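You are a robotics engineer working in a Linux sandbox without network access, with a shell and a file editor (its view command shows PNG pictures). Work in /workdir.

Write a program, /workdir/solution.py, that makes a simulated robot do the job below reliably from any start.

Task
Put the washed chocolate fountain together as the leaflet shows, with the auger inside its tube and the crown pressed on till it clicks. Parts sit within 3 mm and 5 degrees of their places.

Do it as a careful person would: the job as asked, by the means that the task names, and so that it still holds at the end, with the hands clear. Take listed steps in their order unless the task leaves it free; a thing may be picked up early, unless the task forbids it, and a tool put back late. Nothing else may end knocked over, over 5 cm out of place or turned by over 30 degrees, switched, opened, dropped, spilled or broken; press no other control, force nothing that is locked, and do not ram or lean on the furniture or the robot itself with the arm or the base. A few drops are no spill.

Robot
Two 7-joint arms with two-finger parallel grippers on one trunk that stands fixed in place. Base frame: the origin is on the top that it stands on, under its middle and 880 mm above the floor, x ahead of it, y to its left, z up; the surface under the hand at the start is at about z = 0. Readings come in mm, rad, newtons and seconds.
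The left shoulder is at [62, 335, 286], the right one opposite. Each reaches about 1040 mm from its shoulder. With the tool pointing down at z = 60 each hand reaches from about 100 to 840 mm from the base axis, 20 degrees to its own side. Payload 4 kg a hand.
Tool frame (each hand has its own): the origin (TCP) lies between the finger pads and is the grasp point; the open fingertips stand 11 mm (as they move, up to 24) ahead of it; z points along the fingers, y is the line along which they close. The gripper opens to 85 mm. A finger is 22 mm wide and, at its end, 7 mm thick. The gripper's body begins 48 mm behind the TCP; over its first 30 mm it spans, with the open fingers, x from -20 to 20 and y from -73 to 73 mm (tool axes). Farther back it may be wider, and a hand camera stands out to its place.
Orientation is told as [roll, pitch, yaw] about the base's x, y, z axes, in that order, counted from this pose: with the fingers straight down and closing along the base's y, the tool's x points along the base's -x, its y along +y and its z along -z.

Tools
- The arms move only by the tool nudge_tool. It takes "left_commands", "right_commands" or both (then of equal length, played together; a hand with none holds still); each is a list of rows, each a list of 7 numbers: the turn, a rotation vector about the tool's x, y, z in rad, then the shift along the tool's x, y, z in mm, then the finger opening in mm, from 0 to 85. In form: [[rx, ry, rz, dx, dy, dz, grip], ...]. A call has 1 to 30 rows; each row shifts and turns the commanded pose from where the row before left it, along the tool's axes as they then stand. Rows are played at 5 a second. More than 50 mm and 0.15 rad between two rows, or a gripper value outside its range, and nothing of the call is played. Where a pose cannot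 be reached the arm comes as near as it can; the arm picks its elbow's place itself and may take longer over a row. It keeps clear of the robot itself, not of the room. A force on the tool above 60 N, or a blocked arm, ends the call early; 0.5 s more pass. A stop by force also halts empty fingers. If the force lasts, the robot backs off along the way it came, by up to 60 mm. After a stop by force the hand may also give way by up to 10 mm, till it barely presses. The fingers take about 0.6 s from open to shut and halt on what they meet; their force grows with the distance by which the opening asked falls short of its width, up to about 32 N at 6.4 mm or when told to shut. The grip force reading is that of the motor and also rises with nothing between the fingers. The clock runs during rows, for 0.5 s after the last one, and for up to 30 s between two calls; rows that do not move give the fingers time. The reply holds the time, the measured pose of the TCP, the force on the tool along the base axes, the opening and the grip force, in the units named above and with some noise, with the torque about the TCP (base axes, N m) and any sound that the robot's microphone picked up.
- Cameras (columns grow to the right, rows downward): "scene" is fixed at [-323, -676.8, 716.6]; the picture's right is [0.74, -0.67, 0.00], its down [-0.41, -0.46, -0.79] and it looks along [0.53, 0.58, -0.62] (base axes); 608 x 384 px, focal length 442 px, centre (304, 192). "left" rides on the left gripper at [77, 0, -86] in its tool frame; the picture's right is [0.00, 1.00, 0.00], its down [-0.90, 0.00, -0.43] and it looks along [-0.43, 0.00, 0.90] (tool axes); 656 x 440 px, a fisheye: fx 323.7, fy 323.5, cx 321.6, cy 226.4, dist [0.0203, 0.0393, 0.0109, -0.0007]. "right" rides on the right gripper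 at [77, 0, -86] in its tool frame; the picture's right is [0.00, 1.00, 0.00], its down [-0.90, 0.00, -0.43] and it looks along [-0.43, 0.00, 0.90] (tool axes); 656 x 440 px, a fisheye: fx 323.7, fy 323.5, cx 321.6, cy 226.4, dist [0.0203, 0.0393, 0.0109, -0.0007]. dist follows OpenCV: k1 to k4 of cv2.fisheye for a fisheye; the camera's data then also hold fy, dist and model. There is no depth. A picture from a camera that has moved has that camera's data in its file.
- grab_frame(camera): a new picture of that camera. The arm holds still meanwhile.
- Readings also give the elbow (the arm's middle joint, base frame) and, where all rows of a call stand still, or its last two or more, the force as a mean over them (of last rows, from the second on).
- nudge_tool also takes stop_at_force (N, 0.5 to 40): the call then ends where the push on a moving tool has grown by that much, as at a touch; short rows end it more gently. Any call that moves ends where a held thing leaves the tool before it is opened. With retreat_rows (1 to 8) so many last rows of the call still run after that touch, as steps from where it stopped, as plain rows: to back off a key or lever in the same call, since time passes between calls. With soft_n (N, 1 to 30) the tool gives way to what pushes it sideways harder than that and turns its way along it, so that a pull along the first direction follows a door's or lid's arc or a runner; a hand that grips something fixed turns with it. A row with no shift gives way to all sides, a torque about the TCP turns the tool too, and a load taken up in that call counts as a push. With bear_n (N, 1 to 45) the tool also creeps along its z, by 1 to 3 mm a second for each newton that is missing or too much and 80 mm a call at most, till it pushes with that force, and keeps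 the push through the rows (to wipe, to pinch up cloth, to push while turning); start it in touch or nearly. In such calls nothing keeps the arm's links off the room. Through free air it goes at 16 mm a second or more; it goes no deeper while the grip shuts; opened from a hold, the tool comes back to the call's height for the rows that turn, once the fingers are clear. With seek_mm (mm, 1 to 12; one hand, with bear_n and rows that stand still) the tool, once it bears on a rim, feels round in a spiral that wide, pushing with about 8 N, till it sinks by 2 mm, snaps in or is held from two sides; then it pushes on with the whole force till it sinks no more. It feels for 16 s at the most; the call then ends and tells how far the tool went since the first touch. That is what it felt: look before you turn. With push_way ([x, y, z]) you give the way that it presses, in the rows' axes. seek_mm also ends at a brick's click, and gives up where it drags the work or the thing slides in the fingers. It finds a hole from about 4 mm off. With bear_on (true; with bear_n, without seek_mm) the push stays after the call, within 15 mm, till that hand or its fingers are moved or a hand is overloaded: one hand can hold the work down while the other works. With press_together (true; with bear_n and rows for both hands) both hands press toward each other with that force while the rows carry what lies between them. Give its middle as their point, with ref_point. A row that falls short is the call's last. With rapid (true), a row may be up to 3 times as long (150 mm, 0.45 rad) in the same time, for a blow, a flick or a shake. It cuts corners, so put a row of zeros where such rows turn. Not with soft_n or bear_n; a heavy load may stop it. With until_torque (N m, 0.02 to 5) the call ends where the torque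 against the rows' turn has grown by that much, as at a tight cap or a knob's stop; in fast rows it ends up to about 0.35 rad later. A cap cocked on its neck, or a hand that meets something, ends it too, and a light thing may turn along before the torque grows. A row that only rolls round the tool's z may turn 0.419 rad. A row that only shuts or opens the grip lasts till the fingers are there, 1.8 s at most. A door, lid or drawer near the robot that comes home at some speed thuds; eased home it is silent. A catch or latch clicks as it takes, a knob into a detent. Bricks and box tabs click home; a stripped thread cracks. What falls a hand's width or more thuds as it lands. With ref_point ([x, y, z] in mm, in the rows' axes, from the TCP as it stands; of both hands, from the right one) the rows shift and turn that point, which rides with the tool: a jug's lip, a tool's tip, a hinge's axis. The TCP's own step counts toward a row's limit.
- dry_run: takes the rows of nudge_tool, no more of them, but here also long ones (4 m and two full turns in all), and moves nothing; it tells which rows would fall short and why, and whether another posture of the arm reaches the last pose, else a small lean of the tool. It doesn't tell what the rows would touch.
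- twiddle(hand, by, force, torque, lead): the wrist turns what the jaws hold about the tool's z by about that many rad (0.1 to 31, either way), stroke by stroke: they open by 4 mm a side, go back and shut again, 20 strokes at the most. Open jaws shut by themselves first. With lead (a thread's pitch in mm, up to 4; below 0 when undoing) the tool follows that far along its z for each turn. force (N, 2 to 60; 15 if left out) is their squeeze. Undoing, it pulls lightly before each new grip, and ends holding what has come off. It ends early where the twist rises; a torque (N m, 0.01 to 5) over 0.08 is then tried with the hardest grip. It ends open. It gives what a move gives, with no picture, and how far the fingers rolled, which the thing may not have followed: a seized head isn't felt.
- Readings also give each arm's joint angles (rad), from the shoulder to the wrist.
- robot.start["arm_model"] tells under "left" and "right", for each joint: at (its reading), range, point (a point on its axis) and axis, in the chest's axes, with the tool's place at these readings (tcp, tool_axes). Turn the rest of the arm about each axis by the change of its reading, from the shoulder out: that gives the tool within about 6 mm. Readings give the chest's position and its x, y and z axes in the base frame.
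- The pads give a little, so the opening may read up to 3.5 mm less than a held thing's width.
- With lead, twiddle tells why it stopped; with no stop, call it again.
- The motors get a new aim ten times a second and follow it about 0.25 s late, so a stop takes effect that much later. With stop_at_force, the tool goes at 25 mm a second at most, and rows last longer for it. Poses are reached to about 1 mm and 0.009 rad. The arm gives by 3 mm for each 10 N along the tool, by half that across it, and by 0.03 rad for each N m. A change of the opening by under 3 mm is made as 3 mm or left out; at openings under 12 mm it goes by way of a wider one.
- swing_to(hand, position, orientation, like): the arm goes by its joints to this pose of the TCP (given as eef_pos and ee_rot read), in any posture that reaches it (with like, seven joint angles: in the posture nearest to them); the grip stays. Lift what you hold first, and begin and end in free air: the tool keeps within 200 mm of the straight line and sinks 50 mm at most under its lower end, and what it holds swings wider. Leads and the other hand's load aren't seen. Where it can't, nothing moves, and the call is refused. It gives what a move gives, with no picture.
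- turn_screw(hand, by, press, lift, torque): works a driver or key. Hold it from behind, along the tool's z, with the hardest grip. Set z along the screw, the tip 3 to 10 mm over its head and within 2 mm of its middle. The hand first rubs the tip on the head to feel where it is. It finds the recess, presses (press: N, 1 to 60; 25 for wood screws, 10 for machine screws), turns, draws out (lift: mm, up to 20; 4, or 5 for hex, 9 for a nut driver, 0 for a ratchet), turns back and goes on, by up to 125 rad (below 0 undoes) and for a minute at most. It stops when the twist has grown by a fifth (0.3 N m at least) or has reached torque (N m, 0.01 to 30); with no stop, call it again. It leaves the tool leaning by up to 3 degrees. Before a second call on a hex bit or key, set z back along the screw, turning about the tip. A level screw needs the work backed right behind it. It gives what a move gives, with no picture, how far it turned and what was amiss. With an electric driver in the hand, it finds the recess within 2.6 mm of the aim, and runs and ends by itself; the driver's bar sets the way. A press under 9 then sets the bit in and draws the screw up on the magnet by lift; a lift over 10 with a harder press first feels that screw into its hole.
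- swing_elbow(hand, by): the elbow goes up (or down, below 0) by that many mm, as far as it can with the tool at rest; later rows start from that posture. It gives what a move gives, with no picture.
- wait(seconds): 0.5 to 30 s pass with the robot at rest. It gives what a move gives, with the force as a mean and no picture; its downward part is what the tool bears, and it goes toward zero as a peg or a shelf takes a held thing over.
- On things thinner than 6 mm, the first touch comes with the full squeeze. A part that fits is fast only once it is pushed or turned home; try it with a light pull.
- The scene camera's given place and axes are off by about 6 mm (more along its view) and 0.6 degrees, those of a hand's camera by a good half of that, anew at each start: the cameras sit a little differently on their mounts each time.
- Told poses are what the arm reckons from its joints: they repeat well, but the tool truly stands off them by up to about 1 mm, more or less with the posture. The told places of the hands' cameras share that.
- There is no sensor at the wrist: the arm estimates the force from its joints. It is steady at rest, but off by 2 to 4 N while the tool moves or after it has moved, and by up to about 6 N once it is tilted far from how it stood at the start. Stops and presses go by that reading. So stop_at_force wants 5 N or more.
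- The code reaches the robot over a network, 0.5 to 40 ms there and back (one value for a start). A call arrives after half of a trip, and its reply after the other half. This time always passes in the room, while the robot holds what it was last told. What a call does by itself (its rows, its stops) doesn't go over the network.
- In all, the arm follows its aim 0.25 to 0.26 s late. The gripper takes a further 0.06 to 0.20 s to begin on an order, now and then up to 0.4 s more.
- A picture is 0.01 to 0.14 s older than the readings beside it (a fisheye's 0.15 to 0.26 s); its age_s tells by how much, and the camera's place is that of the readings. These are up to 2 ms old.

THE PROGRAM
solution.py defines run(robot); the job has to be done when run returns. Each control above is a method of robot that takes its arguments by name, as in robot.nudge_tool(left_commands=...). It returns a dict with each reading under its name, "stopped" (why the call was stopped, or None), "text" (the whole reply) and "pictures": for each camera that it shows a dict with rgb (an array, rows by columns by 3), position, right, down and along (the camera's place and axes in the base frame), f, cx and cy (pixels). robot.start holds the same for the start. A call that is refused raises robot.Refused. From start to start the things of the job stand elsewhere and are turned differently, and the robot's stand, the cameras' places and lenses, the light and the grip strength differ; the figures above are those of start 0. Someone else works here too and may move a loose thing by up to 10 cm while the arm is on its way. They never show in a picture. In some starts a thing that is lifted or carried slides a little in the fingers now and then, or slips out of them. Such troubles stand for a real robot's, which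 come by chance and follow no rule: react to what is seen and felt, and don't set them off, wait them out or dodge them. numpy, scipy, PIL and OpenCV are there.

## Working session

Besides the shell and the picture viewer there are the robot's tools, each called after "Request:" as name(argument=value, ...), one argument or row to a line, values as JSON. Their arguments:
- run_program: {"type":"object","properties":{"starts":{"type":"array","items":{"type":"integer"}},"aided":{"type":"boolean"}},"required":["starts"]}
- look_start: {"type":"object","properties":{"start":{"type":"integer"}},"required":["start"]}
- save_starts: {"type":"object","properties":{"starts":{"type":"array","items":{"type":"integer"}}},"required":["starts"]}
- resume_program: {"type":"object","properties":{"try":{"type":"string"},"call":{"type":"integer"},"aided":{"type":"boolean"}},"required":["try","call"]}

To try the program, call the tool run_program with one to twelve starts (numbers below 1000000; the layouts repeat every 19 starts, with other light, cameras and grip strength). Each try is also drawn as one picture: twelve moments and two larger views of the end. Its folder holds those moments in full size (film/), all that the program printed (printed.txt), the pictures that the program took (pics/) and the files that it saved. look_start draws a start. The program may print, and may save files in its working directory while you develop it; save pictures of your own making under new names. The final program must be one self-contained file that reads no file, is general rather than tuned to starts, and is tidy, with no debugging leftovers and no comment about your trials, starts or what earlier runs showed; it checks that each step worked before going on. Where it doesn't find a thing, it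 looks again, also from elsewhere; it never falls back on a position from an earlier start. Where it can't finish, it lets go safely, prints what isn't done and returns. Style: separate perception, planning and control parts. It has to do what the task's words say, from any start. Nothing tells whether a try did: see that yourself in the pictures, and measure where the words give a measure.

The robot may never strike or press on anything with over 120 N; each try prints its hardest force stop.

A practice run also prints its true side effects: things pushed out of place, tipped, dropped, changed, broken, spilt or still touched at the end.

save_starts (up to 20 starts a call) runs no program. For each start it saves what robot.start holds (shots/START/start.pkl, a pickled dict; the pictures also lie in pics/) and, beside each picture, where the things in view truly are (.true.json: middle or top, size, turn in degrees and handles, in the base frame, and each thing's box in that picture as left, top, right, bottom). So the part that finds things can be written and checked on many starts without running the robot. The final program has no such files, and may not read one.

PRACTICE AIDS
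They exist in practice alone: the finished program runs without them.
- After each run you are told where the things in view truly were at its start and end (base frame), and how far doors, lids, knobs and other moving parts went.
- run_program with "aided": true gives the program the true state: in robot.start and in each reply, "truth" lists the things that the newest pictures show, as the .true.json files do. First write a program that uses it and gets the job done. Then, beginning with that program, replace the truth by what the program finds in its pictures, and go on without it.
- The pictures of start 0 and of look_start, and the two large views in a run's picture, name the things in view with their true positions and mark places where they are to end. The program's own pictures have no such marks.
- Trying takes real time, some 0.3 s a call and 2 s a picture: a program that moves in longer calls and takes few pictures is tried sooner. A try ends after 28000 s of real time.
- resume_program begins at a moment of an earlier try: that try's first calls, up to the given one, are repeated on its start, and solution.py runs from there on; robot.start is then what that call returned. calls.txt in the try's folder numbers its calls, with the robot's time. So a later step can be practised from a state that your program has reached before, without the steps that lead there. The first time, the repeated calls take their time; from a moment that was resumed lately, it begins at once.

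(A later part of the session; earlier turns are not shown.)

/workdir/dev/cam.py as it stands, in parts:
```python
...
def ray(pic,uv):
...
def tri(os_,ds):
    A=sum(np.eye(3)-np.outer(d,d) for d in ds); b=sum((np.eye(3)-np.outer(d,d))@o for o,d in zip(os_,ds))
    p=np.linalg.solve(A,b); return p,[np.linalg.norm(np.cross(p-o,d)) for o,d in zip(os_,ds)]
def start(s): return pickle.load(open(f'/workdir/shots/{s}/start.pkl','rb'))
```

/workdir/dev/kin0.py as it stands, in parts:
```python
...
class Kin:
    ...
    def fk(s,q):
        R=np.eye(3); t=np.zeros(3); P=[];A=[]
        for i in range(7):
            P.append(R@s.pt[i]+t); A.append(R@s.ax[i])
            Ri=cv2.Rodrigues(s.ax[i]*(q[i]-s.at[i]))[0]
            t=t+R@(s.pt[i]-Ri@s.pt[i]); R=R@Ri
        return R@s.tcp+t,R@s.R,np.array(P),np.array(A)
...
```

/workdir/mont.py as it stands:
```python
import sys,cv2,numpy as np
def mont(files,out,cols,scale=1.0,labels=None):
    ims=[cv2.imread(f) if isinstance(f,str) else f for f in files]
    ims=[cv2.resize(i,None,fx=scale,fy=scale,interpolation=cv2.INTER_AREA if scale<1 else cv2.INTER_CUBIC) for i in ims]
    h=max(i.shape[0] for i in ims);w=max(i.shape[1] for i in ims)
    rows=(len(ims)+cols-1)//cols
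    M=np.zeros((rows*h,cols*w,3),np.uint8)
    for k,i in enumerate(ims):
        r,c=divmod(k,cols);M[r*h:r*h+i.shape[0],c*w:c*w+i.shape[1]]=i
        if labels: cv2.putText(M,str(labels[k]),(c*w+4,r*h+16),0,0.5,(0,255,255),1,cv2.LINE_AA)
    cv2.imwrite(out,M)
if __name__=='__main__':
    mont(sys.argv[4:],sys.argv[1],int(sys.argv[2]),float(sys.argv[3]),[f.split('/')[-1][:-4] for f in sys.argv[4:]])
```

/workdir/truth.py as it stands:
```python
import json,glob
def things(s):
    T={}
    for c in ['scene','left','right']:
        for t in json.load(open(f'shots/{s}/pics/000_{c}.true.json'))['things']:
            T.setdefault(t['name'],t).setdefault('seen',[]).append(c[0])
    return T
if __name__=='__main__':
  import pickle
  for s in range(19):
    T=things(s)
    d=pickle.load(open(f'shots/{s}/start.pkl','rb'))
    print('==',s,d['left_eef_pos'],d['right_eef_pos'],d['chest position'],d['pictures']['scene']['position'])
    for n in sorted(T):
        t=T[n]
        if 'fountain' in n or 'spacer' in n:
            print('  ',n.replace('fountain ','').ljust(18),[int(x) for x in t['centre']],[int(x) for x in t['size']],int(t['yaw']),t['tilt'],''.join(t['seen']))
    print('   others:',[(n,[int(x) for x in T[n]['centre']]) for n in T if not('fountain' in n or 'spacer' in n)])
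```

Request:
resume_program(
  try="runs/005_start10",
  call=57,
  aided=true,
)

```text
start 10: the program ran to its end; ended at 193 s after 145 calls; force stops 0; side effects: cf tube is still touched; picture: runs/007_start10/film.png
truly, at the start (base frame, mm): fountain motor base middle [282.0, 34.0, 40.0], turned -97.0 degrees; fountain bowl middle [321.0, -179.0, 16.0], turned 102.0 degrees; fountain auger middle [326.0, -449.0, 76.0], turned -80.0 degrees; fountain tube middle [394.0, -338.0, 71.0], turned -16.0 degrees; spacer collar middle [242.0, 436.0, 17.0], turned 27.0 degrees; large fountain tier middle [380.0, 371.0, 23.0], turned -87.0 degrees; middle fountain tier middle [402.0, 212.0, 23.0], turned -87.0 degrees; small fountain tier middle [277.0, 289.0, 23.0], turned -87.0 degrees; fountain crown middle [278.0, 163.0, 20.0], turned -114.0 degrees; fountain peg board middle [371.0, -441.0, 14.0], turned -80.0 degrees; beaker middle [450.0, -560.0, 55.0], turned -90.0 degrees; small shallow steel pan middle [560.0, -400.0, 33.0], turned -90.0 degrees; spray bottle middle [620.0, -560.0, 135.0], turned 110.0 degrees; highball glass middle [480.0, -690.0, 73.0], turned -90.0 degrees; probe thermometer middle [327.0, -673.0, 9.0], turned -86.0 degrees; hardness meter middle [247.0, -673.0, 9.0], turned -93.0 degrees
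truly, at the end (base frame, mm): fountain motor base middle [281.0, 34.0, 40.0], turned -97.0 degrees; fountain bowl middle [282.0, 33.0, 71.0], turned 102.0 degrees; fountain tube middle [280.0, 33.0, 130.0], turned -17.0 degrees; spacer collar middle [242.0, 437.0, 17.0], turned 27.0 degrees; large fountain tier middle [313.0, 294.0, 37.0], turned -104.0 degrees; middle fountain tier middle [402.0, 212.0, 23.0], turned -87.0 degrees; small fountain tier middle [268.0, 295.0, 23.0], turned -83.0 degrees; fountain crown middle [278.0, 163.0, 20.0], turned -114.0 degrees; fountain tier board middle [342.0, 293.0, 4.0], turned -87.0 degrees; fountain peg board middle [370.0, -440.0, 14.0], turned -80.0 degrees; chocolate fountain leaflet middle [578.0, 313.0, 133.0], turned -91.0 degrees; fork drawer middle [96.0, 243.0, -143.0], slid to 0.0 (shut 0.0, open 368.0); beaker middle [450.0, -560.0, 55.0], turned -90.0 degrees; small shallow steel pan middle [560.0, -400.0, 33.0], turned -90.0 degrees; coffee cup middle [518.0, -47.0, 33.0], turned -148.0 degrees; hardness meter middle [247.0, -673.0, 9.0], turned -93.0 degrees
truly, parts that move: spoon drawer slides from 0 (shut) to 368 (open) mm: 0 at the start, 0 to 0 on the way, 0 at the end; fork drawer slides from 0 (shut) to 368 (open) mm: 0 at the start, 0 to 0 on the way, 0 at the end
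.5  -2.76] 2
grip 0 -> 0.0 28.1 [-1.5  2.1  2.9]
   stopped: stopped in row 2 (left hand): the held thing left the tool; the commanded pose is now the measured one
left go [278 163 120] err [ 17.6  93.  -50.8] 4.08 f [-0.9  2.8  1.6] op 0.0 t 174.4
left go [300 200 270] err [  -5.4   54.3 -190.7] 4.08 f [-0.1  2.1  1.9] op 0.0 t 175.1
left go [282  34 270] err [  11.4  219.  -187.8] 4.16 f [0.  1.2 1.7] op 0.0 t 175.8
   exact [   9.7  214.7 -184.7] [-1.92 -2.92 -3.15] 2
   truth fountain crown ([278.0, 163.0, 20.0], -114.0, 0, [8.0, 31.0])
   down -> [295.4 246.4  68.4] [ 0.4 -0.7  0.3] 0.0 ['left hand out of reach, approached as far as the arm can: row 7 (row 7: joint 4, 6, 7 at its end (1 is at the shoulder); short by 6.0 mm and 0.035 rad)', 'the left forearm leant on something, up to 32 N', 'hardest press of base, trunk or arm so far: 71 N', 'stops so far: 4']
   truth fountain crown ([278.0, 163.0, 20.0], -114.0, 0, [8.0, 31.0])
     probe [2, 0, 0] [ 1.8 -0.5  0.3] [-1.5  0.3 -0.5]
     probe [-4, 0, 0] [-4.  -0.5 -0.1] [-0.6 -0.4  1.3]
     probe [2, 0, 0] [-0.1 -1.2  0.5] [-1.4 -0.4  0.8]
     probe [0, 2, 0] [-1.2  2.6 -1.3] [-1.2 -0.3  1.9]
     probe [0, -4, 0] [-0.9 -1.7  0.3] [-2.2  2.   2. ]
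     probe [0, 2, 0] [-0.7  0.4 -0.6] [-1.6  0.2  0.3]
[297.1 244.7  65.7] [0.9 0.3 2.5] ['left hand out of reach, approached as far as the arm can: row 2 (row 2: joint 4, 6, 7 at its end (1 is at the shoulder); short by 0.0 mm and 0.0 rad)', "left joints allow a turn about the tool's z of: [0.0, 0.0]", 'the left forearm leant on something, up to 52 N', 'hardest press of base, trunk or arm so far: 71 N', 'stops so far: 4']
   truth fountain crown ([278.0, 163.0, 20.0], -114.0, 0, [8.0, 31.0])
[298.5 245.4  64.9] [-1.2  0.4  3. ] ['left hand out of reach, approached as far as the arm can: row 1 (row 1: joint 4, 6, 7 at its end (1 is at the shoulder); short by 0.0 mm and 0.0 rad)', "left joints allow a turn about the tool's z of: [0.0, 0.0]", 'the left forearm leant on something, up to 56 N', 'hardest press of base, trunk or arm so far: 71 N', 'stops so far: 4']
   truth fountain crown ([278.0, 163.0, 20.0], -114.0, 0, [8.0, 31.0])
   stopped: stopped in row 2 (left hand): the arm was blocked (forearm on something outside); the commanded pose is now the measured one
grip 75 -> 75.2 0.0 [0.1 1.2 2.1]
left go [282  34 290] err [  16.4  209.4 -221.6] 6.88 f [-0.4  0.   1.3] op 75.2 t 192.1
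   truth fountain crown ([278.0, 163.0, 20.0], -114.0, 0, [8.0, 31.0])
```

```bash
cd /workdir; head -52 runs/007_start10/printed.txt | grep -v "stopped: stopped in row . (right hand): the force on the tool changed" | cut -c1-190
```

```text
right go [ 300 -300  220] err [-1.2  0.   0.5] 0.48 f [0.  1.3 0. ] op 60.0 t 58.3
right go [ 345 -338  190] err [ 0.2 -0.4 -1.1] 0.41 f [ 0.5 -0.3  0.8] op 60.0 t 59.4
right go [ 355 -338  168] err [-0.5  0.8  0.6] 0.21 f [-0.3 -0.3  0.6] op 60.0 t 60.1
right go [ 394 -338  168] err [-1.6 -0.3 -0.9] 0.21 f [ 0.  -0.1 -0.4] op 60.0 t 62.2
   exact [-0.4 -0.5  0.1] [ 0.    0.   -0.31] 2
grip 0 -> 31.9 38.0 [ 0.9 -0.1  0.4]
right go [ 394 -338  150] err [0.3 0.2 0.5] 0.27 f [ 0.4  0.1 -2.2] op 31.9 t 66.5
right go [ 300 -300  160] err [-0.6  0.2 -0.2] 0.14 f [ 2.5 -0.8 -0.2] op 31.9 t 67.6
right go [ 290 -200  350] err [-0.1 -0.4 -0.3] 0.14 f [-0.1 -1.1 -2.2] op 31.9 t 69.1
right go [282  34 350] err [ 0.8 -0.4  0.3] 0.23 f [ 0.7 -0.7 -0.5] op 31.9 t 71.6
   exact [-0.3  1.   0. ] [-0.    0.23 -0.08] 2
   truth fountain tube ([282.0, 35.0, 276.0], -16.0, 0, [205.0, 347.0])
   down -> [282.4  34.7 227.9] [ 1.2 -0.4  0.2] 31.9 []
   stopped: stopped in row 11 (right hand): the force on the tool changed by as much as was asked; the commanded pose now lies on the row's line, as far along as the tool got
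   down -> [282.   35.2 194.2] [ 0.9 -0.6  1.4] 31.9 ["stopped in row 11 (right hand): the force on the tool changed by as much as was asked; the commanded pose now lies on the row's line, a
   truth fountain tube ([282.0, 35.0, 130.0], -16.0, 0, [59.0, 201.0])
     probe [3, 0, 0] [ 2.2 -0.5  0.1] [-1.9 -0.6  1.3]
     probe [-6, 0, 0] [-2.2  0.   0. ] [ 2.9 -0.7  0.4]
     probe [3, 0, 0] [-0.4 -0.3 -0.1] [ 0.7 -0.5  1.3]
     probe [0, 3, 0] [0.  1.2 0.2] [ 1.  -3.4  1.6]
     probe [0, -6, 0] [-0.1 -3.3  0. ] [ 1.1 -0.3 -0.3]
     probe [0, 3, 0] [ 0.3 -1.7  0. ] [ 0.9 -1.8  0.8]
grip 55 -> 55.3 0.1 [ 0.8 -1.5  0. ]
right go [282  34 270] err [0.2 0.2 1.2] 0.22 f [ 1.2 -0.7 -1.2] op 55.3 t 93.6
   truth fountain tube ([282.0, 34.0, 130.0], -16.0, 0, [59.0, 201.0])
right go [ 290 -400  260] err [ 1.4 -1.1  0.9] 0.68 f [1.  0.8 0.1] op 55.3 t 97.0
   stopped: stopped in row 9 (left hand): the arm was blocked (forearm on something outside); the commanded pose is now the measured one
left go [300 500 250] err [-19.2  43.2  35.3] 33.43 f [0.8 2.  1.6] op 85.1 t 104.3
   stopped: stopped in row 3 (left hand): the arm was blocked (forearm on something outside); the commanded pose is now the measured one
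left go [330 371 150] err [-38.  137.7 112.3] 26.78 f [-1.3  2.  -0.5] op 62.3 t 106.0
   stopped: stopped in row 3 (left hand): the arm was blocked (forearm on something outside); the commanded pose is now the measured one
left go [380 371 100] err [-68.3 108.1 133.9] 22.17 f [-1.2  1.8  1.1] op 62.3 t 107.9
   stopped: stopped in row 3 (left hand): the arm was blocked; the commanded pose is now the measured one
   exact [-0.2  0.1  0.5] [-0.29 -0.4   0.3 ] 2
   stopped: stopped in row 5 (left hand): the force on the tool changed by as much as was asked; the commanded pose now lies on the row's line, as far along as the tool got
   down -> [378.9 371.4  42.8] [-0.1  0.4  1.5] 62.3 ['hardest press of base, trunk or arm so far: 71 N', 'stops so far: 4', "stopped in row 5 (left hand): the force on the tool changed by a
   exact [-1.1  0.8  0.5] [ 0.   -0.11 -0.22] 2
grip 0 -> 42.4 37.1 [-0.6 -1.   6.5]
left go [330 371 120] err [ 0.8 -1.6 -2.9] 0.34 f [0.2 2.  1. ] op 42.4 t 119.1
left go [300 200 270] err [ 18.3  99.9 -88.8] 0.37 f [-0.1 -0.9 -1.5] op 42.4 t 120.2
left go [282  34 270] err [ 34.6 264.6 -87.9] 0.36 f [-1.2  0.5 -0.1] op 42.4 t 120.9
   exact [ 32.  259.7 -68.8] [-0.    0.11 -0.22] 2
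   truth large fountain tier ([314.0, 293.0, 158.0], -87.0, 0, [143.0, 173.0])
   stopped: stopped in row 28 (left hand): the force on the tool changed by as much as was asked; the commanded pose now lies on the row's line, as far along as the tool got
   down -> [314.2 293.8  77.9] [-0.5  1.3  1.1] 42.4 ['hardest press of base, trunk or arm so far: 71 N', 'stops so far: 4', "stopped in row 28 (left hand): the force on the tool changed by 
   truth large fountain tier ([314.0, 293.0, 53.0], -87.0, 0, [38.0, 68.0])
     probe [2, 0, 0] [ 1.7 -0.5  0. ] [-1.6  0.8 -0.9]
     probe [-4, 0, 0] [-2.2  0.  -0.1] [-2.2 -0.2  0.6]
     probe [2, 0, 0] [-0.6 -0.5 -0.2] [0.  1.7 1.5]
     probe [0, 2, 0] [ 0.1  1.4 -0.1] [-0.2  2.   0.9]
     probe [0, -4, 0] [-0.5 -2.5 -0.2] [0.3 0.5 1.5]
     probe [0, 2, 0] [-0.1 -0.9 -0.2] [0.2 1.1 0.4]
```

```bash
cd /workdir; python3 -c "
import sys; sys.path.insert(0,'dev')
from kin0 import *
np.set_printoptions(precision=2,suppress=True,linewidth=200)
for s in range(19):
    d=start(s)
    print(s,np.array(d['left_joint angles']),d['left_elbow'],np.array(d['left_ee_rot']),'|',np.array(d['right_joint angles']),d['right_elbow'])
d=start(0)
for side in ('left','right'):
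    K=Kin(d['arm_model'][side],np.array(d['chest position']))
    p,R,P,A=K.fk(np.zeros(7)); print(side,p,R.round(3).tolist()); print(np.c_[P,A])
# mast in two scene pictures
o=[];dd=[]
import pickle
for name,px in [('clamp',{1:(183,280),12:(219,661-384),14:None,17:(1630-1216,618-384),5:(1025-608,212)})]:
    o=[];dd=[]
    for s,u in px.items():
        if u is None: continue
        p=start(s)['pictures']['scene']; o.append(p['position']); dd.append(__import__('cam').ray(p,np.array(u,float)))
    print(name,__import__('cam').tri(o,dd))
import cam
N=[];C=[]
for s,(a,b) in {1:((183,272),(45,25)),12:((217,270),(112,5)),17:((414,225),(502,5)),5:((422,200),(535,10))}.items():
    p=start(s)['pictures']['scene']; n=np.cross(cam.ray(p,np.array(a,float)),cam.ray(p,np.array(b,float))); N.append(n/np.linalg.norm(n)); C.append(N[-1]@p['position'])
N=np.array(N);C=np.array(C)
for z in (130,300,600): print(z,np.linalg.lstsq(N[:,:2],C-N[:,2]*z,rcond=None)[0])
"
```

```text
0 [ 0.43 -0.01 -0.04  1.93  0.    1.23  2.68] [58.1, 337.0, 706.9] [-0. -0.  0.] | [-0.71  0.11 -0.37  1.97  0.04  1.07 -2.83] [89.8, -364.1, 704.0]
1 [ 0.36 -0.01 -0.11  1.87  0.    1.29  2.67] [56.1, 337.0, 706.7] [ 0. -0.  0.] | [-0.82  0.12 -0.5   1.96  0.07  1.07 -2.85] [88.1, -369.1, 704.1]
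2 [ 0.05  0.05 -0.45  1.96  0.02  1.14  2.63] [77.9, 334.9, 705.9] [0. 0. 0.] | [-0.73  0.11 -0.4   1.97  0.05  1.07 -2.83] [90.1, -364.9, 703.9]
3 [ 1.58 -0.24  0.96  1.98  0.2   1.31  2.46] [69.2, 424.0, 696.0] [0. 0. 0.] | [-1.1   0.16 -0.83  1.96  0.13  1.08 -2.92] [82.0, -389.9, 701.8]
4 [ 1.18 -0.27  0.68  2.18  0.19  1.18  2.56] [24.0, 434.0, 692.0] [ 0.   -0.   -0.01] | [-0.73  0.1   0.09  1.98 -0.01  1.07 -2.31] [87.2, -362.0, 705.0]
5 [ 0.06  0.4   0.61  1.62 -0.24  1.19 -2.54] [228.0, 325.9, 672.0] [0. 0. 0.] | [-0.58  0.09  0.26  1.98 -0.03  1.07 -2.29] [90.9, -357.1, 705.0]
6 [ 1.07 -0.28  0.56  1.99  0.15  1.39  2.58] [11.9, 433.0, 691.0] [-0.01 -0.    0.  ] | [-0.77  0.1   0.05  1.97 -0.01  1.07 -2.32] [86.0, -362.8, 705.0]
7 [-1.41  0.44 -0.3   1.47  0.13  1.25 -2.05] [82.1, 506.1, 668.0] [0. 0. 0.] | [-0.73  0.1   0.1   1.98 -0.01  1.07 -2.31] [87.0, -361.0, 705.0]
8 [ 1.7  -0.39  1.28  2.04  0.4   1.24  2.56] [89.9, 482.9, 676.8] [0. 0. 0.] | [-0.7   0.11 -0.36  1.97  0.04  1.07 -2.82] [90.0, -362.9, 704.0]
9 [ 0.21  0.02 -0.25  2.    0.01  1.12  2.67] [69.1, 333.8, 707.1] [0. 0. 0.] | [-0.73  0.11 -0.4   1.97  0.05  1.07 -2.83] [89.0, -363.8, 704.0]
10 [-1.25  0.09 -0.28  1.7   0.03  1.35 -2.18] [66.1, 367.0, 705.1] [0. 0. 0.] | [-1.1   0.16 -0.83  1.96  0.13  1.08 -2.92] [82.0, -389.0, 701.9]
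11 [ 0.52 -0.1   0.08  1.77  0.01  1.47  2.7 ] [27.9, 354.1, 705.1] [0. 0. 0.] | [ 1.18  0.32  0.62  1.64 -0.2   1.24  2.62] [118.0, -206.1, 684.0]
12 [ 1.93 -0.47  1.21  1.7   0.44  1.61  2.4 ] [133.0, 500.0, 663.9] [ 0.  0. -0.] | [-1.1   0.16 -0.83  1.96  0.13  1.08 -2.92] [82.1, -390.1, 702.0]
13 [ 1.37 -0.45  0.64  1.94  0.26  1.56  2.37] [30.0, 506.0, 667.0] [0. 0. 0.] | [-0.73  0.1   0.09  1.98 -0.01  1.07 -2.31] [87.0, -361.9, 704.9]
14 [ 0.51  0.   -0.    1.66  0.    1.48  2.63] [63.1, 334.0, 707.0] [0. 0. 0.] | [-1.46  0.42 -1.44  1.95  0.45  1.17  2.98] [67.9, -494.9, 673.1]
15 [-1.69 -0.35 -1.38  1.74 -0.35  1.48 -2.78] [67.0, 178.0, 678.0] [ 0. -0. -0.] | [-1.1   0.16 -0.83  1.96  0.13  1.08 -2.92] [81.9, -390.1, 702.0]
16 [ 0.54 -0.08  0.09  1.77  0.01  1.45  2.69] [35.2, 350.9, 705.1] [0. 0. 0.] | [-0.9   0.13 -0.59  1.96  0.08  1.07 -2.87] [87.0, -373.9, 703.0]
17 [ 1.36 -0.13  0.84  2.01  0.11  1.22  2.59] [56.0, 382.1, 702.9] [ 0.  0. -0.] | [-0.73  0.11 -0.4   1.97  0.05  1.07 -2.83] [90.0, -365.0, 704.1]
18 [-1.19  0.08 -0.15  1.67  0.01  1.4  -2.11] [66.9, 361.9, 705.0] [ 0.  0. -0.] | [-1.1   0.16 -0.83  1.96  0.14  1.07 -2.92] [82.0, -388.9, 701.9]
left [  59.91  328.63 1330.49] [[-1.0, -0.0, -0.0], [0.0, -1.0, 0.0], [-0.0, 0.0, 1.0]]
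[[  60.    330.    157.5     0.      0.     -1.  ]
 [  59.98  335.37  285.8     0.      1.      0.  ]
 [  60.02  341.81  496.21   -0.      0.      1.  ]
 [  60.02  335.37  706.63    0.      1.     -0.  ]
 [  60.06  329.05  915.05   -0.      0.      1.  ]
 [  60.06  328.78 1020.99    0.      1.     -0.  ]
 [  60.01  328.68 1188.39   -0.      0.      1.  ]]
right [  59.88 -328.69 1330.48] [[-1.0, -0.0, 0.0], [0.0, -1.0, 0.0], [0.0, 0.0, 1.0]]
[[  60.   -330.    157.5     0.      0.      1.  ]
 [  60.02 -335.39  285.8     0.      1.      0.  ]
 [  59.97 -341.79  496.22    0.      0.     -1.  ]
 [  59.92 -335.37  706.58    0.      1.      0.  ]
 [  59.9  -329.06  915.07    0.      0.     -1.  ]
 [  59.91 -328.82 1020.98    0.      1.      0.  ]
 [  59.85 -328.65 1188.38   -0.     -0.     -1.  ]]
clamp (array([-18.05, -19.32, 104.44]), [np.float64(10.194243909537162), np.float64(8.06975267618206), np.float64(4.363207916420692), np.float64(14.509222923347739)])
130 [-14.89   4.22]
300 [-54.8    8.31]
600 [-125.23   15.52]
```

```bash
mkdir -p /workdir/src; cd /workdir; cat > src/00_head.py <<'E'
"""Put a chocolate fountain together with two arms.

The leaflet's order: bowl on the motor base, auger on the drive pin, tube over the auger, then
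spacer collar, large, middle and small tier over the tube, and the crown pressed on its top.

Every part is a body of revolution.  Its pose is found by fitting its outline to the edges in the
hand cameras' pictures.  All lengths are in mm, angles in rad, places in the robot's base frame.
"""
import itertools
import time
from dataclasses import dataclass, field, replace

import cv2
import numpy as np
from scipy.spatial.transform import Rotation

# ======================================================================================
# Geometry
# ======================================================================================

UP = np.array([0.0, 0.0, 1.0])
TOOL_DOWN = np.diag([-1.0, 1.0, -1.0])      # the tool's axes at roll = pitch = yaw = 0


def norm(v):
    return np.sqrt(np.sum(np.square(v), axis=-1))


def unit(v):
    return v / np.maximum(norm(v), 1e-9)[..., None]


def angle_between(a, b):
    return np.arccos(np.clip(np.sum(a * b, axis=-1), -1.0, 1.0))


def turn(vector):
    """Rotation matrices for rotation vectors of any batch shape."""
    vector = np.asarray(vector, float)
    return Rotation.from_rotvec(vector.reshape(-1, 3)).as_matrix().reshape(vector.shape + (3,))


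def turn_vector(matrix):
    """Rotation vectors for rotation matrices of any batch shape."""
    return Rotation.from_matrix(matrix.reshape(-1, 3, 3)).as_rotvec().reshape(matrix.shape[:-1])


def transposed(matrix):
    return np.swapaxes(matrix, -1, -2)


def apply(matrix, vector):
    return (matrix @ vector[..., None])[..., 0]


def basis(axis):
    """A frame (columns) whose z is the given axis."""
    helper = np.where(np.abs(axis[..., :1]) < 0.9, [1.0, 0.0, 0.0], [0.0, 1.0, 0.0])
    y = unit(np.cross(axis, helper))
    return np.stack([np.cross(y, axis), y, axis], axis=-1)


def shortest_turn(a, b):
    """The least rotation that takes direction a to direction b."""
    return turn(unit(np.cross(a, b)) * angle_between(a, b)[..., None])


def heading(azimuth):
    azimuth = np.asarray(azimuth, float)
    return np.stack([np.cos(azimuth), np.sin(azimuth), np.zeros_like(azimuth)], axis=-1)


def tool_axes(toward, up, lean):
    """Tool frame that points against `up`, leant by `lean` to `toward`, the camera's side."""
    c, s = np.cos(lean)[..., None], np.sin(lean)[..., None]
    x, z = toward * c + up * s, toward * s - up * c
    return np.stack([x, np.cross(z, x), z], axis=-1)


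def fingertip(opening):
    """How far the fingertips stand ahead of the TCP; the fingers swing on 57 mm links."""
    return np.sqrt(57.15 ** 2 - (np.asarray(opening) / 2 - 5.3) ** 2) - 33.0

E
cat > src/10_shapes.py <<'E'

# ======================================================================================
# The parts
# ======================================================================================

UNSEEN, ROUND, SHARP = 0, 1, 2      # how a corner of a section shows in a picture


class Shape:
    """A body of revolution, given by its section: (radius, height, look), counter-clockwise."""

    CELL, BORDER = 0.25, 12.0

    def __init__(self, name, section, **traits):
        self.name = name
        self.__dict__.update(traits)
        table = np.array(section, float)
        self.corners, self.looks = table[:, :2], table[:, 2].astype(int)
        self.sides = np.roll(self.corners, -1, axis=0) - self.corners
        self.normals = unit(self.sides[:, ::-1] * [1, -1])
        self.radius, self.height = self.corners.max(axis=0)
        size = np.ceil([(self.height + 2 * self.BORDER) / self.CELL,
                        (self.radius + self.BORDER) / self.CELL]).astype(int)
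        solid = np.zeros(size, np.uint8)
        outline = np.round((self.corners + [0, self.BORDER]) / self.CELL).astype(np.int32)
        cv2.fillPoly(solid, [outline], 1)
        self.field = self.CELL * (cv2.distanceTransform(1 - solid, cv2.DIST_L2, 5)
                                  - cv2.distanceTransform(solid, cv2.DIST_L2, 5))

    def distance(self, r, z):
        """Signed distance from the body, at radius r and height z of its own frame."""
        inner_r = np.minimum(r, self.radius + self.BORDER - 1)
        inner_z = np.clip(z, 1 - self.BORDER, self.height + self.BORDER - 1)
        near = self.field[((inner_z + self.BORDER) / self.CELL + 0.5).astype(int),
                          (inner_r / self.CELL + 0.5).astype(int)]
        beyond = np.hypot(np.maximum(r - self.radius, 0), np.maximum(np.maximum(-z, z - self.height), 0))
        return np.where((r == inner_r) & (z == inner_z), near,
                        np.maximum(beyond, np.hypot(near, np.hypot(r - inner_r, z - inner_z))))

    def hides(self, points, eye):
        """Whether the body lies between each point and the eye (all in its own frame)."""
        way = unit(eye - points)
        travelled = np.full(len(points), 0.8)
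        hidden = np.zeros(len(points), bool)
        for _ in range(36):
            p = points + way * travelled[:, None]
            gap = self.distance(np.hypot(p[:, 0], p[:, 1]), p[:, 2])
            hidden |= gap < -0.55
            travelled += np.maximum(gap, 0.7 + 0.03 * travelled)
        return hidden

    def edges(self, eye, spacing):
        """Points and tangents of the edges that the eye sees, and the corner that each is of."""
        eye_r, eye_azimuth = np.hypot(eye[0], eye[1]), np.arctan2(eye[1], eye[0])
        points, tangents, labels = [], [], []
        for i in np.flatnonzero(self.looks):
            r, z = self.corners[i]
            azimuth = np.linspace(0, 2 * np.pi, int(np.clip(6.3 * r / spacing, 12, 110)), endpoint=False)
            out = eye_r * np.cos(azimuth - eye_azimuth) - r
            before, after = (n[0] * out + n[1] * (eye[2] - z) > 0 for n in self.normals[[i - 1, i]])
            azimuth = azimuth[before | after if self.looks[i] == SHARP else before != after]
            points.append(r * heading(azimuth) + z * UP)
            tangents.append(heading(azimuth + np.pi / 2))
            labels.append(np.full(len(azimuth), i))
        for i in np.flatnonzero((self.normals[:, 0] > 0.5) & (norm(self.sides) > 5)):
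            (r, z), (n_r, n_z) = self.corners[i], self.normals[i]
            cosine = (r - n_z * (eye[2] - z) / n_r) / max(eye_r, 1e-6)
            if abs(cosine) >= 1:
                continue
            seen_length = norm(self.sides[i]) * eye_r / norm(eye - z * UP)
            count = max(1, int(seen_length / spacing))
            line = self.corners[i] + ((np.arange(count) + 0.5) / count)[:, None] * self.sides[i]
            for out in heading(eye_azimuth + np.arccos(cosine) * np.array([1, -1])):
                points.append(line[:, :1] * out + line[:, 1:] * UP)
                tangents.append(np.tile(unit(self.sides[i, 0] * out + self.sides[i, 1] * UP), (count, 1)))
                labels.append(np.full(count, len(self.corners) + i))
        points, tangents, labels = map(np.concatenate, (points, tangents, labels))
        seen = ~self.hides(points, eye)
        return points[seen], tangents[seen], labels[seen]


@dataclass
class Body:
    """A part at a pose: the middle of its foot and its axis."""
    shape: Shape
    foot: np.ndarray
    axis: np.ndarray = field(default_factory=UP.copy)
    score: float = 0.0

    def at(self, height):
        return self.foot + self.axis * height

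    @property
    def middle(self):
        return self.at(self.shape.height / 2)

    @property
    def top(self):
        return self.at(self.shape.height)

    @property
    def tilt(self):
        return float(angle_between(self.axis, UP))

    def local(self, points):
        return (points - self.foot) @ basis(self.axis)

    def distance(self, points):
        offset = points - self.foot
        z = offset @ self.axis
        return self.shape.distance(np.sqrt(np.maximum(np.sum(offset * offset, axis=-1) - z * z, 0)), z)

    def moved(self, rotation, shift):
        return replace(self, foot=rotation @ self.foot + shift, axis=rotation @ self.axis)

E
cat > src/20_camera.py <<'E'

# ======================================================================================
# Perception: pictures and the fitting of outlines
# ======================================================================================

class Mount:
    """How a hand's camera truly sits, against its told place: shift and turn in its own axes."""

    SPREAD = np.array([3.0, 3.0, 3.0, 0.006, 0.006, 0.006])

    def __init__(self):
        self.error = np.zeros(6)


class Shot:
    """One picture of a hand's camera, with the pose and opening of that hand."""

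    def __init__(self, picture, mount, tcp, axes, opening):
        self.picture, self.mount, self.tcp, self.axes = picture, mount, tcp, axes
        self.told_axes = np.column_stack([picture[k] for k in ("right", "down", "along")])
        self.told_eye = np.asarray(picture["position"], float)
        self.rgb = cv2.GaussianBlur(np.asarray(picture["rgb"], np.float32), (0, 0), 0.7)
        self.grad_u = cv2.Scharr(self.rgb, -1, 1, 0, scale=1 / 32)
        self.grad_v = cv2.Scharr(self.rgb, -1, 0, 1, scale=1 / 32)
        grain = np.percentile(np.sqrt(np.mean(self.grad_u ** 2 + self.grad_v ** 2, axis=2)), 30)
        self.faint = 1.1 * grain + 0.012 * cv2.GaussianBlur(self.rgb.mean(axis=2), (0, 0), 2.0)
        self.free = self._free_of_fingers(opening)

    @property
    def frame(self):
        return self.told_axes @ cv2.Rodrigues(self.mount.error[3:])[0]

    @property
    def eye(self):
        return self.told_eye + self.told_axes @ self.mount.error[:3]

    def project(self, points):
        """Pixels of points in the base frame, through the fisheye lens."""
        p = (points - self.eye.astype(points.dtype)) @ self.frame.astype(points.dtype)
        r = np.maximum(np.hypot(p[..., 0], p[..., 1]), 1e-6)
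        theta = np.arctan2(r, p[..., 2])
        square = np.minimum(theta * theta, 2.5)
        k1, k2, k3, k4 = map(float, self.picture["dist"])
        scale = theta * (1 + square * (k1 + square * (k2 + square * (k3 + square * k4)))) / r
        return np.stack([self.picture["cx"] + self.picture["f"] * p[..., 0] * scale,
                         self.picture["cy"] + self.picture["fy"] * p[..., 1] * scale], axis=-1)

    def _free_of_fingers(self, opening):
        free = np.zeros(self.rgb.shape[:2], np.uint8)
        free[3:-3, 3:-3] = 1
        half, tip = opening / 2, fingertip(opening)
        blocks = [((-12, 12), (half - 1, half + 9), (tip - 40, tip + 1)),
                  ((-11, 11), (half, half + 15), (tip - 40, tip - 12)),
                  ((-19, 19), (half - 3, half + 30), (tip - 62, tip - 38)),
                  ((-19, 19), (half + 10, half / 2 + 56), (-70, tip - 52)),
                  ((-21, 21), (0, 73), (-75, -47))]
        for (xs, ys, zs), sign in itertools.product(blocks, (1, -1)):
            corners = np.array(list(itertools.product(xs, np.linspace(*ys, 4) * sign, zs)), float)
            pixels = self.project(self.tcp + corners @ self.axes.T)
            cv2.fillConvexPoly(free, cv2.convexHull(np.round(pixels).astype(np.int32)), 0)
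        return cv2.erode(free, np.ones((5, 5), np.uint8)).astype(bool)

    def index(self, pixels):
        rows, columns = self.free.shape
        return (np.clip(pixels[..., 1] + 0.5, 0, rows - 1).astype(np.int32),
                np.clip(pixels[..., 0] + 0.5, 0, columns - 1).astype(np.int32))

    def shows(self, points):
        return self.free[self.index(self.project(points))]

    def edges_across(self, pixels, normals, reach):
        """Offsets along each normal, and the strength (0 to 1) of the edge that peaks at each."""
        steps = np.arange(-reach - 0.5, reach + 0.6, 0.5)
        where = (pixels[:, None] + steps[:, None] * normals[:, None]).astype(np.float32)
        g_u, g_v, faint = (cv2.remap(image, where, None, cv2.INTER_CUBIC)
                           for image in (self.grad_u, self.grad_v, self.faint))
        n_u, n_v = normals[:, 0, None, None], normals[:, 1, None, None]
        across = np.sqrt(np.mean((g_u * n_u + g_v * n_v) ** 2, axis=2))
        along = np.sqrt(np.mean((g_v * n_u - g_u * n_v) ** 2, axis=2))
        left, mid, right = across[:, :-2], across[:, 1:-1], across[:, 2:]
        peak = (mid >= left) & (mid > right)
        offset = steps[1:-1] + 0.25 * (right - left) / np.maximum(2 * mid - left - right, 1e-6) * peak
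        contrast = (mid / np.maximum(faint[:, 1:-1], 0.1)) ** 2
        aligned = 1 / (1 + (along[:, 1:-1] / (0.4 * mid + 1e-6)) ** 4)
        return offset, peak * aligned * contrast / (contrast + 3.0)


class Sighting:
    """The edge points of one body that one picture should show."""

    def __init__(self, body, shot, others=()):
        self.shot = shot
        range_ = norm(body.middle - shot.eye)
        self.points, self.tangents, self.labels = body.shape.edges(body.local(shot.eye), range_ / 110)
        world = body.foot + self.points @ basis(body.axis).T
        seen = shot.shows(world)
        for other in others:
            if seen.any() and norm(np.cross(other.middle - shot.eye, unit(body.middle - shot.eye))) < 190:
                seen &= ~other.shape.hides(other.local(world), other.local(shot.eye))
        self.points, self.tangents, self.labels = self.points[seen], self.tangents[seen], self.labels[seen]
        self.share = float(seen.mean()) if len(seen) else 0.0

    def match(self, body, shift, blur):
        """For each point: its place, how its pixel crosses the edge as it moves, miss, weight."""
        frame = basis(body.axis)
        world = body.foot + self.points @ frame.T - shift
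        pixels = self.shot.project(world)
        slope = np.stack([self.shot.project(world + 0.1 * e) - pixels for e in np.eye(3)], axis=-1) / 0.1
        along = unit(apply(slope, self.tangents @ frame.T))
        normals = along[:, ::-1] * [1, -1]
        offset, strength = self.shot.edges_across(pixels, normals, np.ceil(2.5 * blur))
        pull = strength * np.exp(-0.5 * (offset / blur) ** 2)
        total = pull.sum(axis=1)
        miss = (pull * offset).sum(axis=1) / np.maximum(total, 1e-6)
        return world, apply(transposed(slope), normals), miss, pull.max(axis=1)


def near(body, sideways, upward, tilt):
    """A prior that holds a body near its present pose, with these standard deviations."""
    spread = np.array([sideways, sideways, upward])
    return lambda b: np.r_[(b.middle - body.middle) / spread, (b.axis - body.axis) / tilt]


def nudged(body, step):
    """The body shifted by step[:3] and turned about its middle by step[3:]."""
    axis = unit(body.axis + basis(body.axis)[:, :2] @ step[3:5])
    return replace(body, foot=body.middle + step[:3] - axis * body.shape.height / 2, axis=axis)


FINE = (1.6, 1.3, 1.0, 1.0, 0.8, 0.8)
COARSE = (4.0, 3.5, 3.0, 2.5, 2.0) + FINE


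def fit(bodies, priors, shots, blurs=COARSE, others=(), calibrate=False):
    """Fit the bodies' outlines to the edges in the shots; with calibrate, the cameras' mounts too.

    Each shot but the last may stand off its told place a little, as the arm's readings do.
    Returns the bodies, each with the share of its edges that were found as its score.
    """
    bodies = list(bodies)
    mounts = list({id(s.mount): s.mount for s in shots}.values()) if calibrate else []
    first_shot = 5 * len(bodies)
    first_mount = first_shot + 3 * len(shots)
    size = first_mount + 6 * len(mounts)
    shifts = np.zeros((len(shots), 3))
    play = np.repeat([0.5] * (len(shots) - 1) + [0.5 if calibrate else 0.01], 3)
    for round_, blur in enumerate(blurs):
        if round_ % 4 == 0:
            sightings = [(i, j, Sighting(body, shot, [*others, *bodies[:i], *bodies[i + 1:]]))
                         for i, body in enumerate(bodies) for j, shot in enumerate(shots)
                         if angle_between(unit(body.middle - shot.eye), shot.frame[:, 2]) < 1.2]
            sightings = [entry for entry in sightings if len(entry[2].points) >= 8]
        normal, gradient = np.zeros((size, size)), np.zeros(size)
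        found, expected = np.zeros(len(bodies)), np.zeros(len(bodies))

        def add(columns, jacobian, miss, weight):
            weighted = jacobian.T * weight
            normal[np.ix_(columns, columns)] += weighted @ jacobian
            gradient[columns] += weighted @ miss

        for i, j, sighting in sightings:
            body, shot = bodies[i], shots[j]
            world, slope, miss, weight = sighting.match(body, shifts[j], blur)
            lever = np.cross(world - body.middle, slope)
            blocks = [slope, lever @ np.cross(body.axis, basis(body.axis)[:, :2].T).T, -slope]
            columns = [*range(5 * i, 5 * i + 5), *range(first_shot + 3 * j, first_shot + 3 * j + 3)]
            if calibrate:
                blocks += [-slope @ shot.frame, -np.cross(world - shot.eye, slope) @ shot.frame]
                k = first_mount + 6 * mounts.index(shot.mount)
                columns += range(k, k + 6)
            add(columns, np.hstack(blocks), miss, weight / (1.0 + blur ** 2))
            found[i] += weight.sum()
            expected[i] += len(weight)
        for i, (body, prior) in enumerate(zip(bodies, priors)):
            value = prior(body)
            jacobian = np.column_stack([prior(nudged(body, 1e-4 * e)) - value for e in np.eye(5)]) / 1e-4
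            add(list(range(5 * i, 5 * i + 5)), jacobian, -value, 1.0)
        add(list(range(first_shot, first_mount)), np.eye(len(play)), -shifts.ravel(), play ** -2)
        for k, mount in enumerate(mounts):
            add(list(range(first_mount + 6 * k, first_mount + 6 * k + 6)), np.eye(6), -mount.error,
                Mount.SPREAD ** -2)
        step = np.linalg.solve(normal + 1e-6 * np.eye(size), gradient)
        bodies = [replace(nudged(body, step[5 * i:5 * i + 5]), score=found[i] / (expected[i] + 12))
                  for i, body in enumerate(bodies)]
        shifts += step[first_shot:first_mount].reshape(-1, 3)
        for k, mount in enumerate(mounts):
            mount.error = mount.error + step[first_mount + 6 * k:first_mount + 6 * k + 6]
    return bodies

E
cat > src/11_kit.py <<'E'

def tier(name, rim, shoulder):
    return Shape(name, [(17.3, 0, UNSEEN), (rim, 0, SHARP), (shoulder, 8, SHARP), (21, 19, SHARP),
                        (21, 30, SHARP), (17.3, 30, SHARP)])


BASE = Shape("motor base", [(0, 0, UNSEEN), (70, 0, ROUND), (66, 51, ROUND), (62, 55, ROUND), (8, 55, SHARP),
                            (8, 60, SHARP), (4, 60, UNSEEN), (4, 80, SHARP), (0, 80, UNSEEN)])
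BOWL = Shape("bowl", [(8.5, 0, UNSEEN), (52, 0, UNSEEN), (77, 20, UNSEEN), (84, 32, SHARP), (82, 32, UNSEEN), (75, 22, SHARP), (50, 4, SHARP),
                      (21, 4, SHARP), (21, 20, SHARP), (17.3, 20, SHARP), (17.3, 4, UNSEEN), (8.5, 4, SHARP)])
AUGER = Shape("auger", [(0, 0, UNSEEN), (12, 0, SHARP), (12, 115, ROUND), (7.3, 120, UNSEEN), (7.3, 135, SHARP), (0, 135, UNSEEN)])
TUBE = Shape("tube", [(13.5, 0, SHARP), (16.3, 0, SHARP), (16.3, 142, SHARP), (13.5, 142, SHARP)])
COLLAR = Shape("spacer collar", [(17.3, 0, SHARP), (21, 0, SHARP), (21, 20, SHARP), (17.3, 20, SHARP)])
LARGE, MIDDLE, SMALL = tier("large tier", 60, 56), tier("middle tier", 48, 43), tier("small tier", 36, 30)
CROWN = Shape("crown", [(17, 0, UNSEEN), (21, 0, SHARP), (21, 12, UNSEEN), (25, 19, ROUND), (25, 23, SHARP), (22.5, 23, SHARP), (12.7, 14, SHARP), (12.7, 12, UNSEEN), (17, 12, UNSEEN)])
E
cat > build.sh <<'E'
#!/bin/sh
cd /workdir; cat src/*.py > lib.py
E
chmod +x build.sh; ./build.sh
cat > dev/util.py <<'E'
import sys; sys.path.insert(0,'/workdir'); sys.path.insert(0,'/workdir/dev')
import pickle,glob,json
from lib import *
import lib
from mont import mont
import truth as TR
np.set_printoptions(precision=2,suppress=True,linewidth=200)
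NAMES={'fountain motor base':BASE,'fountain bowl':BOWL,'fountain auger':AUGER,'fountain tube':TUBE,'spacer collar':COLLAR,'large fountain tier':LARGE,'middle fountain tier':MIDDLE,'small fountain tier':SMALL,'fountain crown':CROWN}
def load(f): return pickle.load(open(f,'rb'))
def tbody(t):
    sh=NAMES[t['name']]; c=np.array(t['centre'],float)
    ax=UP.copy()
    if t['tilt']>60:
        a=np.radians(t['yaw']-90); tl=np.radians(t['tilt']); ax=heading(a)*np.sin(tl)+UP*np.cos(tl)
    b=Body(sh,c-ax*sh.height/2,ax)
    if t['tilt']==0: b.foot[2]=t['foot_top_z'][0]
    return b
def overlay(shot,bodies,centre=None,half=None,size=400,others=(),raw=False):
    img=np.ascontiguousarray(shot.picture['rgb'][...,::-1])
    if centre is None: u0=np.zeros(2); k=size/img.shape[1]; out=cv2.resize(img,None,fx=k,fy=k,interpolation=cv2.INTER_CUBIC); off=(k-1)/2
    else:
        c=shot.project(np.array(centre,float)); h=half*324/norm(centre-shot.eye); k=size/(2*h); u0=c-h; off=0
        out=cv2.warpAffine(img,np.array([[k,0,-u0[0]*k],[0,k,-u0[1]*k]]),(size,size),flags=cv2.INTER_CUBIC)
    if not raw:
      for b in bodies:
        s=Sighting(b,shot,[o for o in list(bodies)+list(others) if o is not b])
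        if len(s.points)==0: continue
        w,_,miss,wt=s.match(b,np.zeros(3),0.8)
        for p,q in zip((shot.project(w)-u0)*k+off,wt):
            cv2.circle(out,(int(p[0]*8),int(p[1]*8)),8,(0,255,0) if q>0.35 else (255,0,255),-1,cv2.LINE_AA,3)
    return out
E
cat > dev/dims.py <<'E'
from util import *
T=TR.things(0)
M={'left':Mount(),'right':Mount()}
shots={'left':[],'right':[]}
for f in sorted(glob.glob('runs/003_start0/*.pkl')):
    p=load(f); side='right' if any(k in f for k in('bowl','auger','tube')) else 'left'
    s=Shot(p,M[side],p['tcp'],p['R'],85); s.name=f.split('/')[-1][:-4]; shots[side].append(s)
B={n:tbody(T[n]) for n in NAMES}
res={}
for side,names in (('left',['fountain motor base','spacer collar','large fountain tier','middle fountain tier','small fountain tier','fountain crown']),('right',['fountain bowl','fountain tube','fountain auger','fountain motor base'])):
    bs=[B[n] for n in names]; pr=[near(b,0.4,0.2,0.002 if b.shape is not TUBE else 0.01) for b in bs]
    t=time.time(); out=fit(bs,pr,shots[side],(6,6,5,5)+COARSE,calibrate=True); print(time.time()-t,M[side].error*[1,1,1,57,57,57])
    for n,b,o in zip(names,bs,out): print(n,o.foot-b.foot,round(o.score,2)); res[side,n]=o
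if __name__=='__main__':
  ims=[]
  for (side,n),b in res.items():
    if side=='right' and 'base' in n: continue
    ss=[s for s in shots[side] if s.name[:-1]==n.replace(' ','_')]
    for s in ss[-2:]: ims.append(overlay(s,[b],b.middle,max(b.shape.radius,b.shape.height/2)*1.25,310))
  mont(ims,'v/a.png',6)
E
python3 dev/dims.py
```

```text
4.949739456176758 [ 2.61  1.75 -3.66  0.1  -0.34 -0.05]
fountain motor base [-0.7  -0.44 -0.49] 0.31
spacer collar [-0.47  0.52 -0.04] 0.6
large fountain tier [0.65 0.46 0.07] 0.45
middle fountain tier [-0.06  0.28 -0.22] 0.4
small fountain tier [-0.21  0.27  0.05] 0.45
fountain crown [ 0.07 -0.4   0.53] 0.58
1.3690757751464844 [ 1.06  0.88 -1.3  -0.19 -0.16 -0.43]
fountain bowl [-0.11 -0.85 -0.35] 0.43
fountain tube [ 0.04 -1.11 -0.11] 0.59
fountain auger [-0.48 -0.33  0.03] 0.57
fountain motor base [0.46 1.13 0.21] 0.33
```

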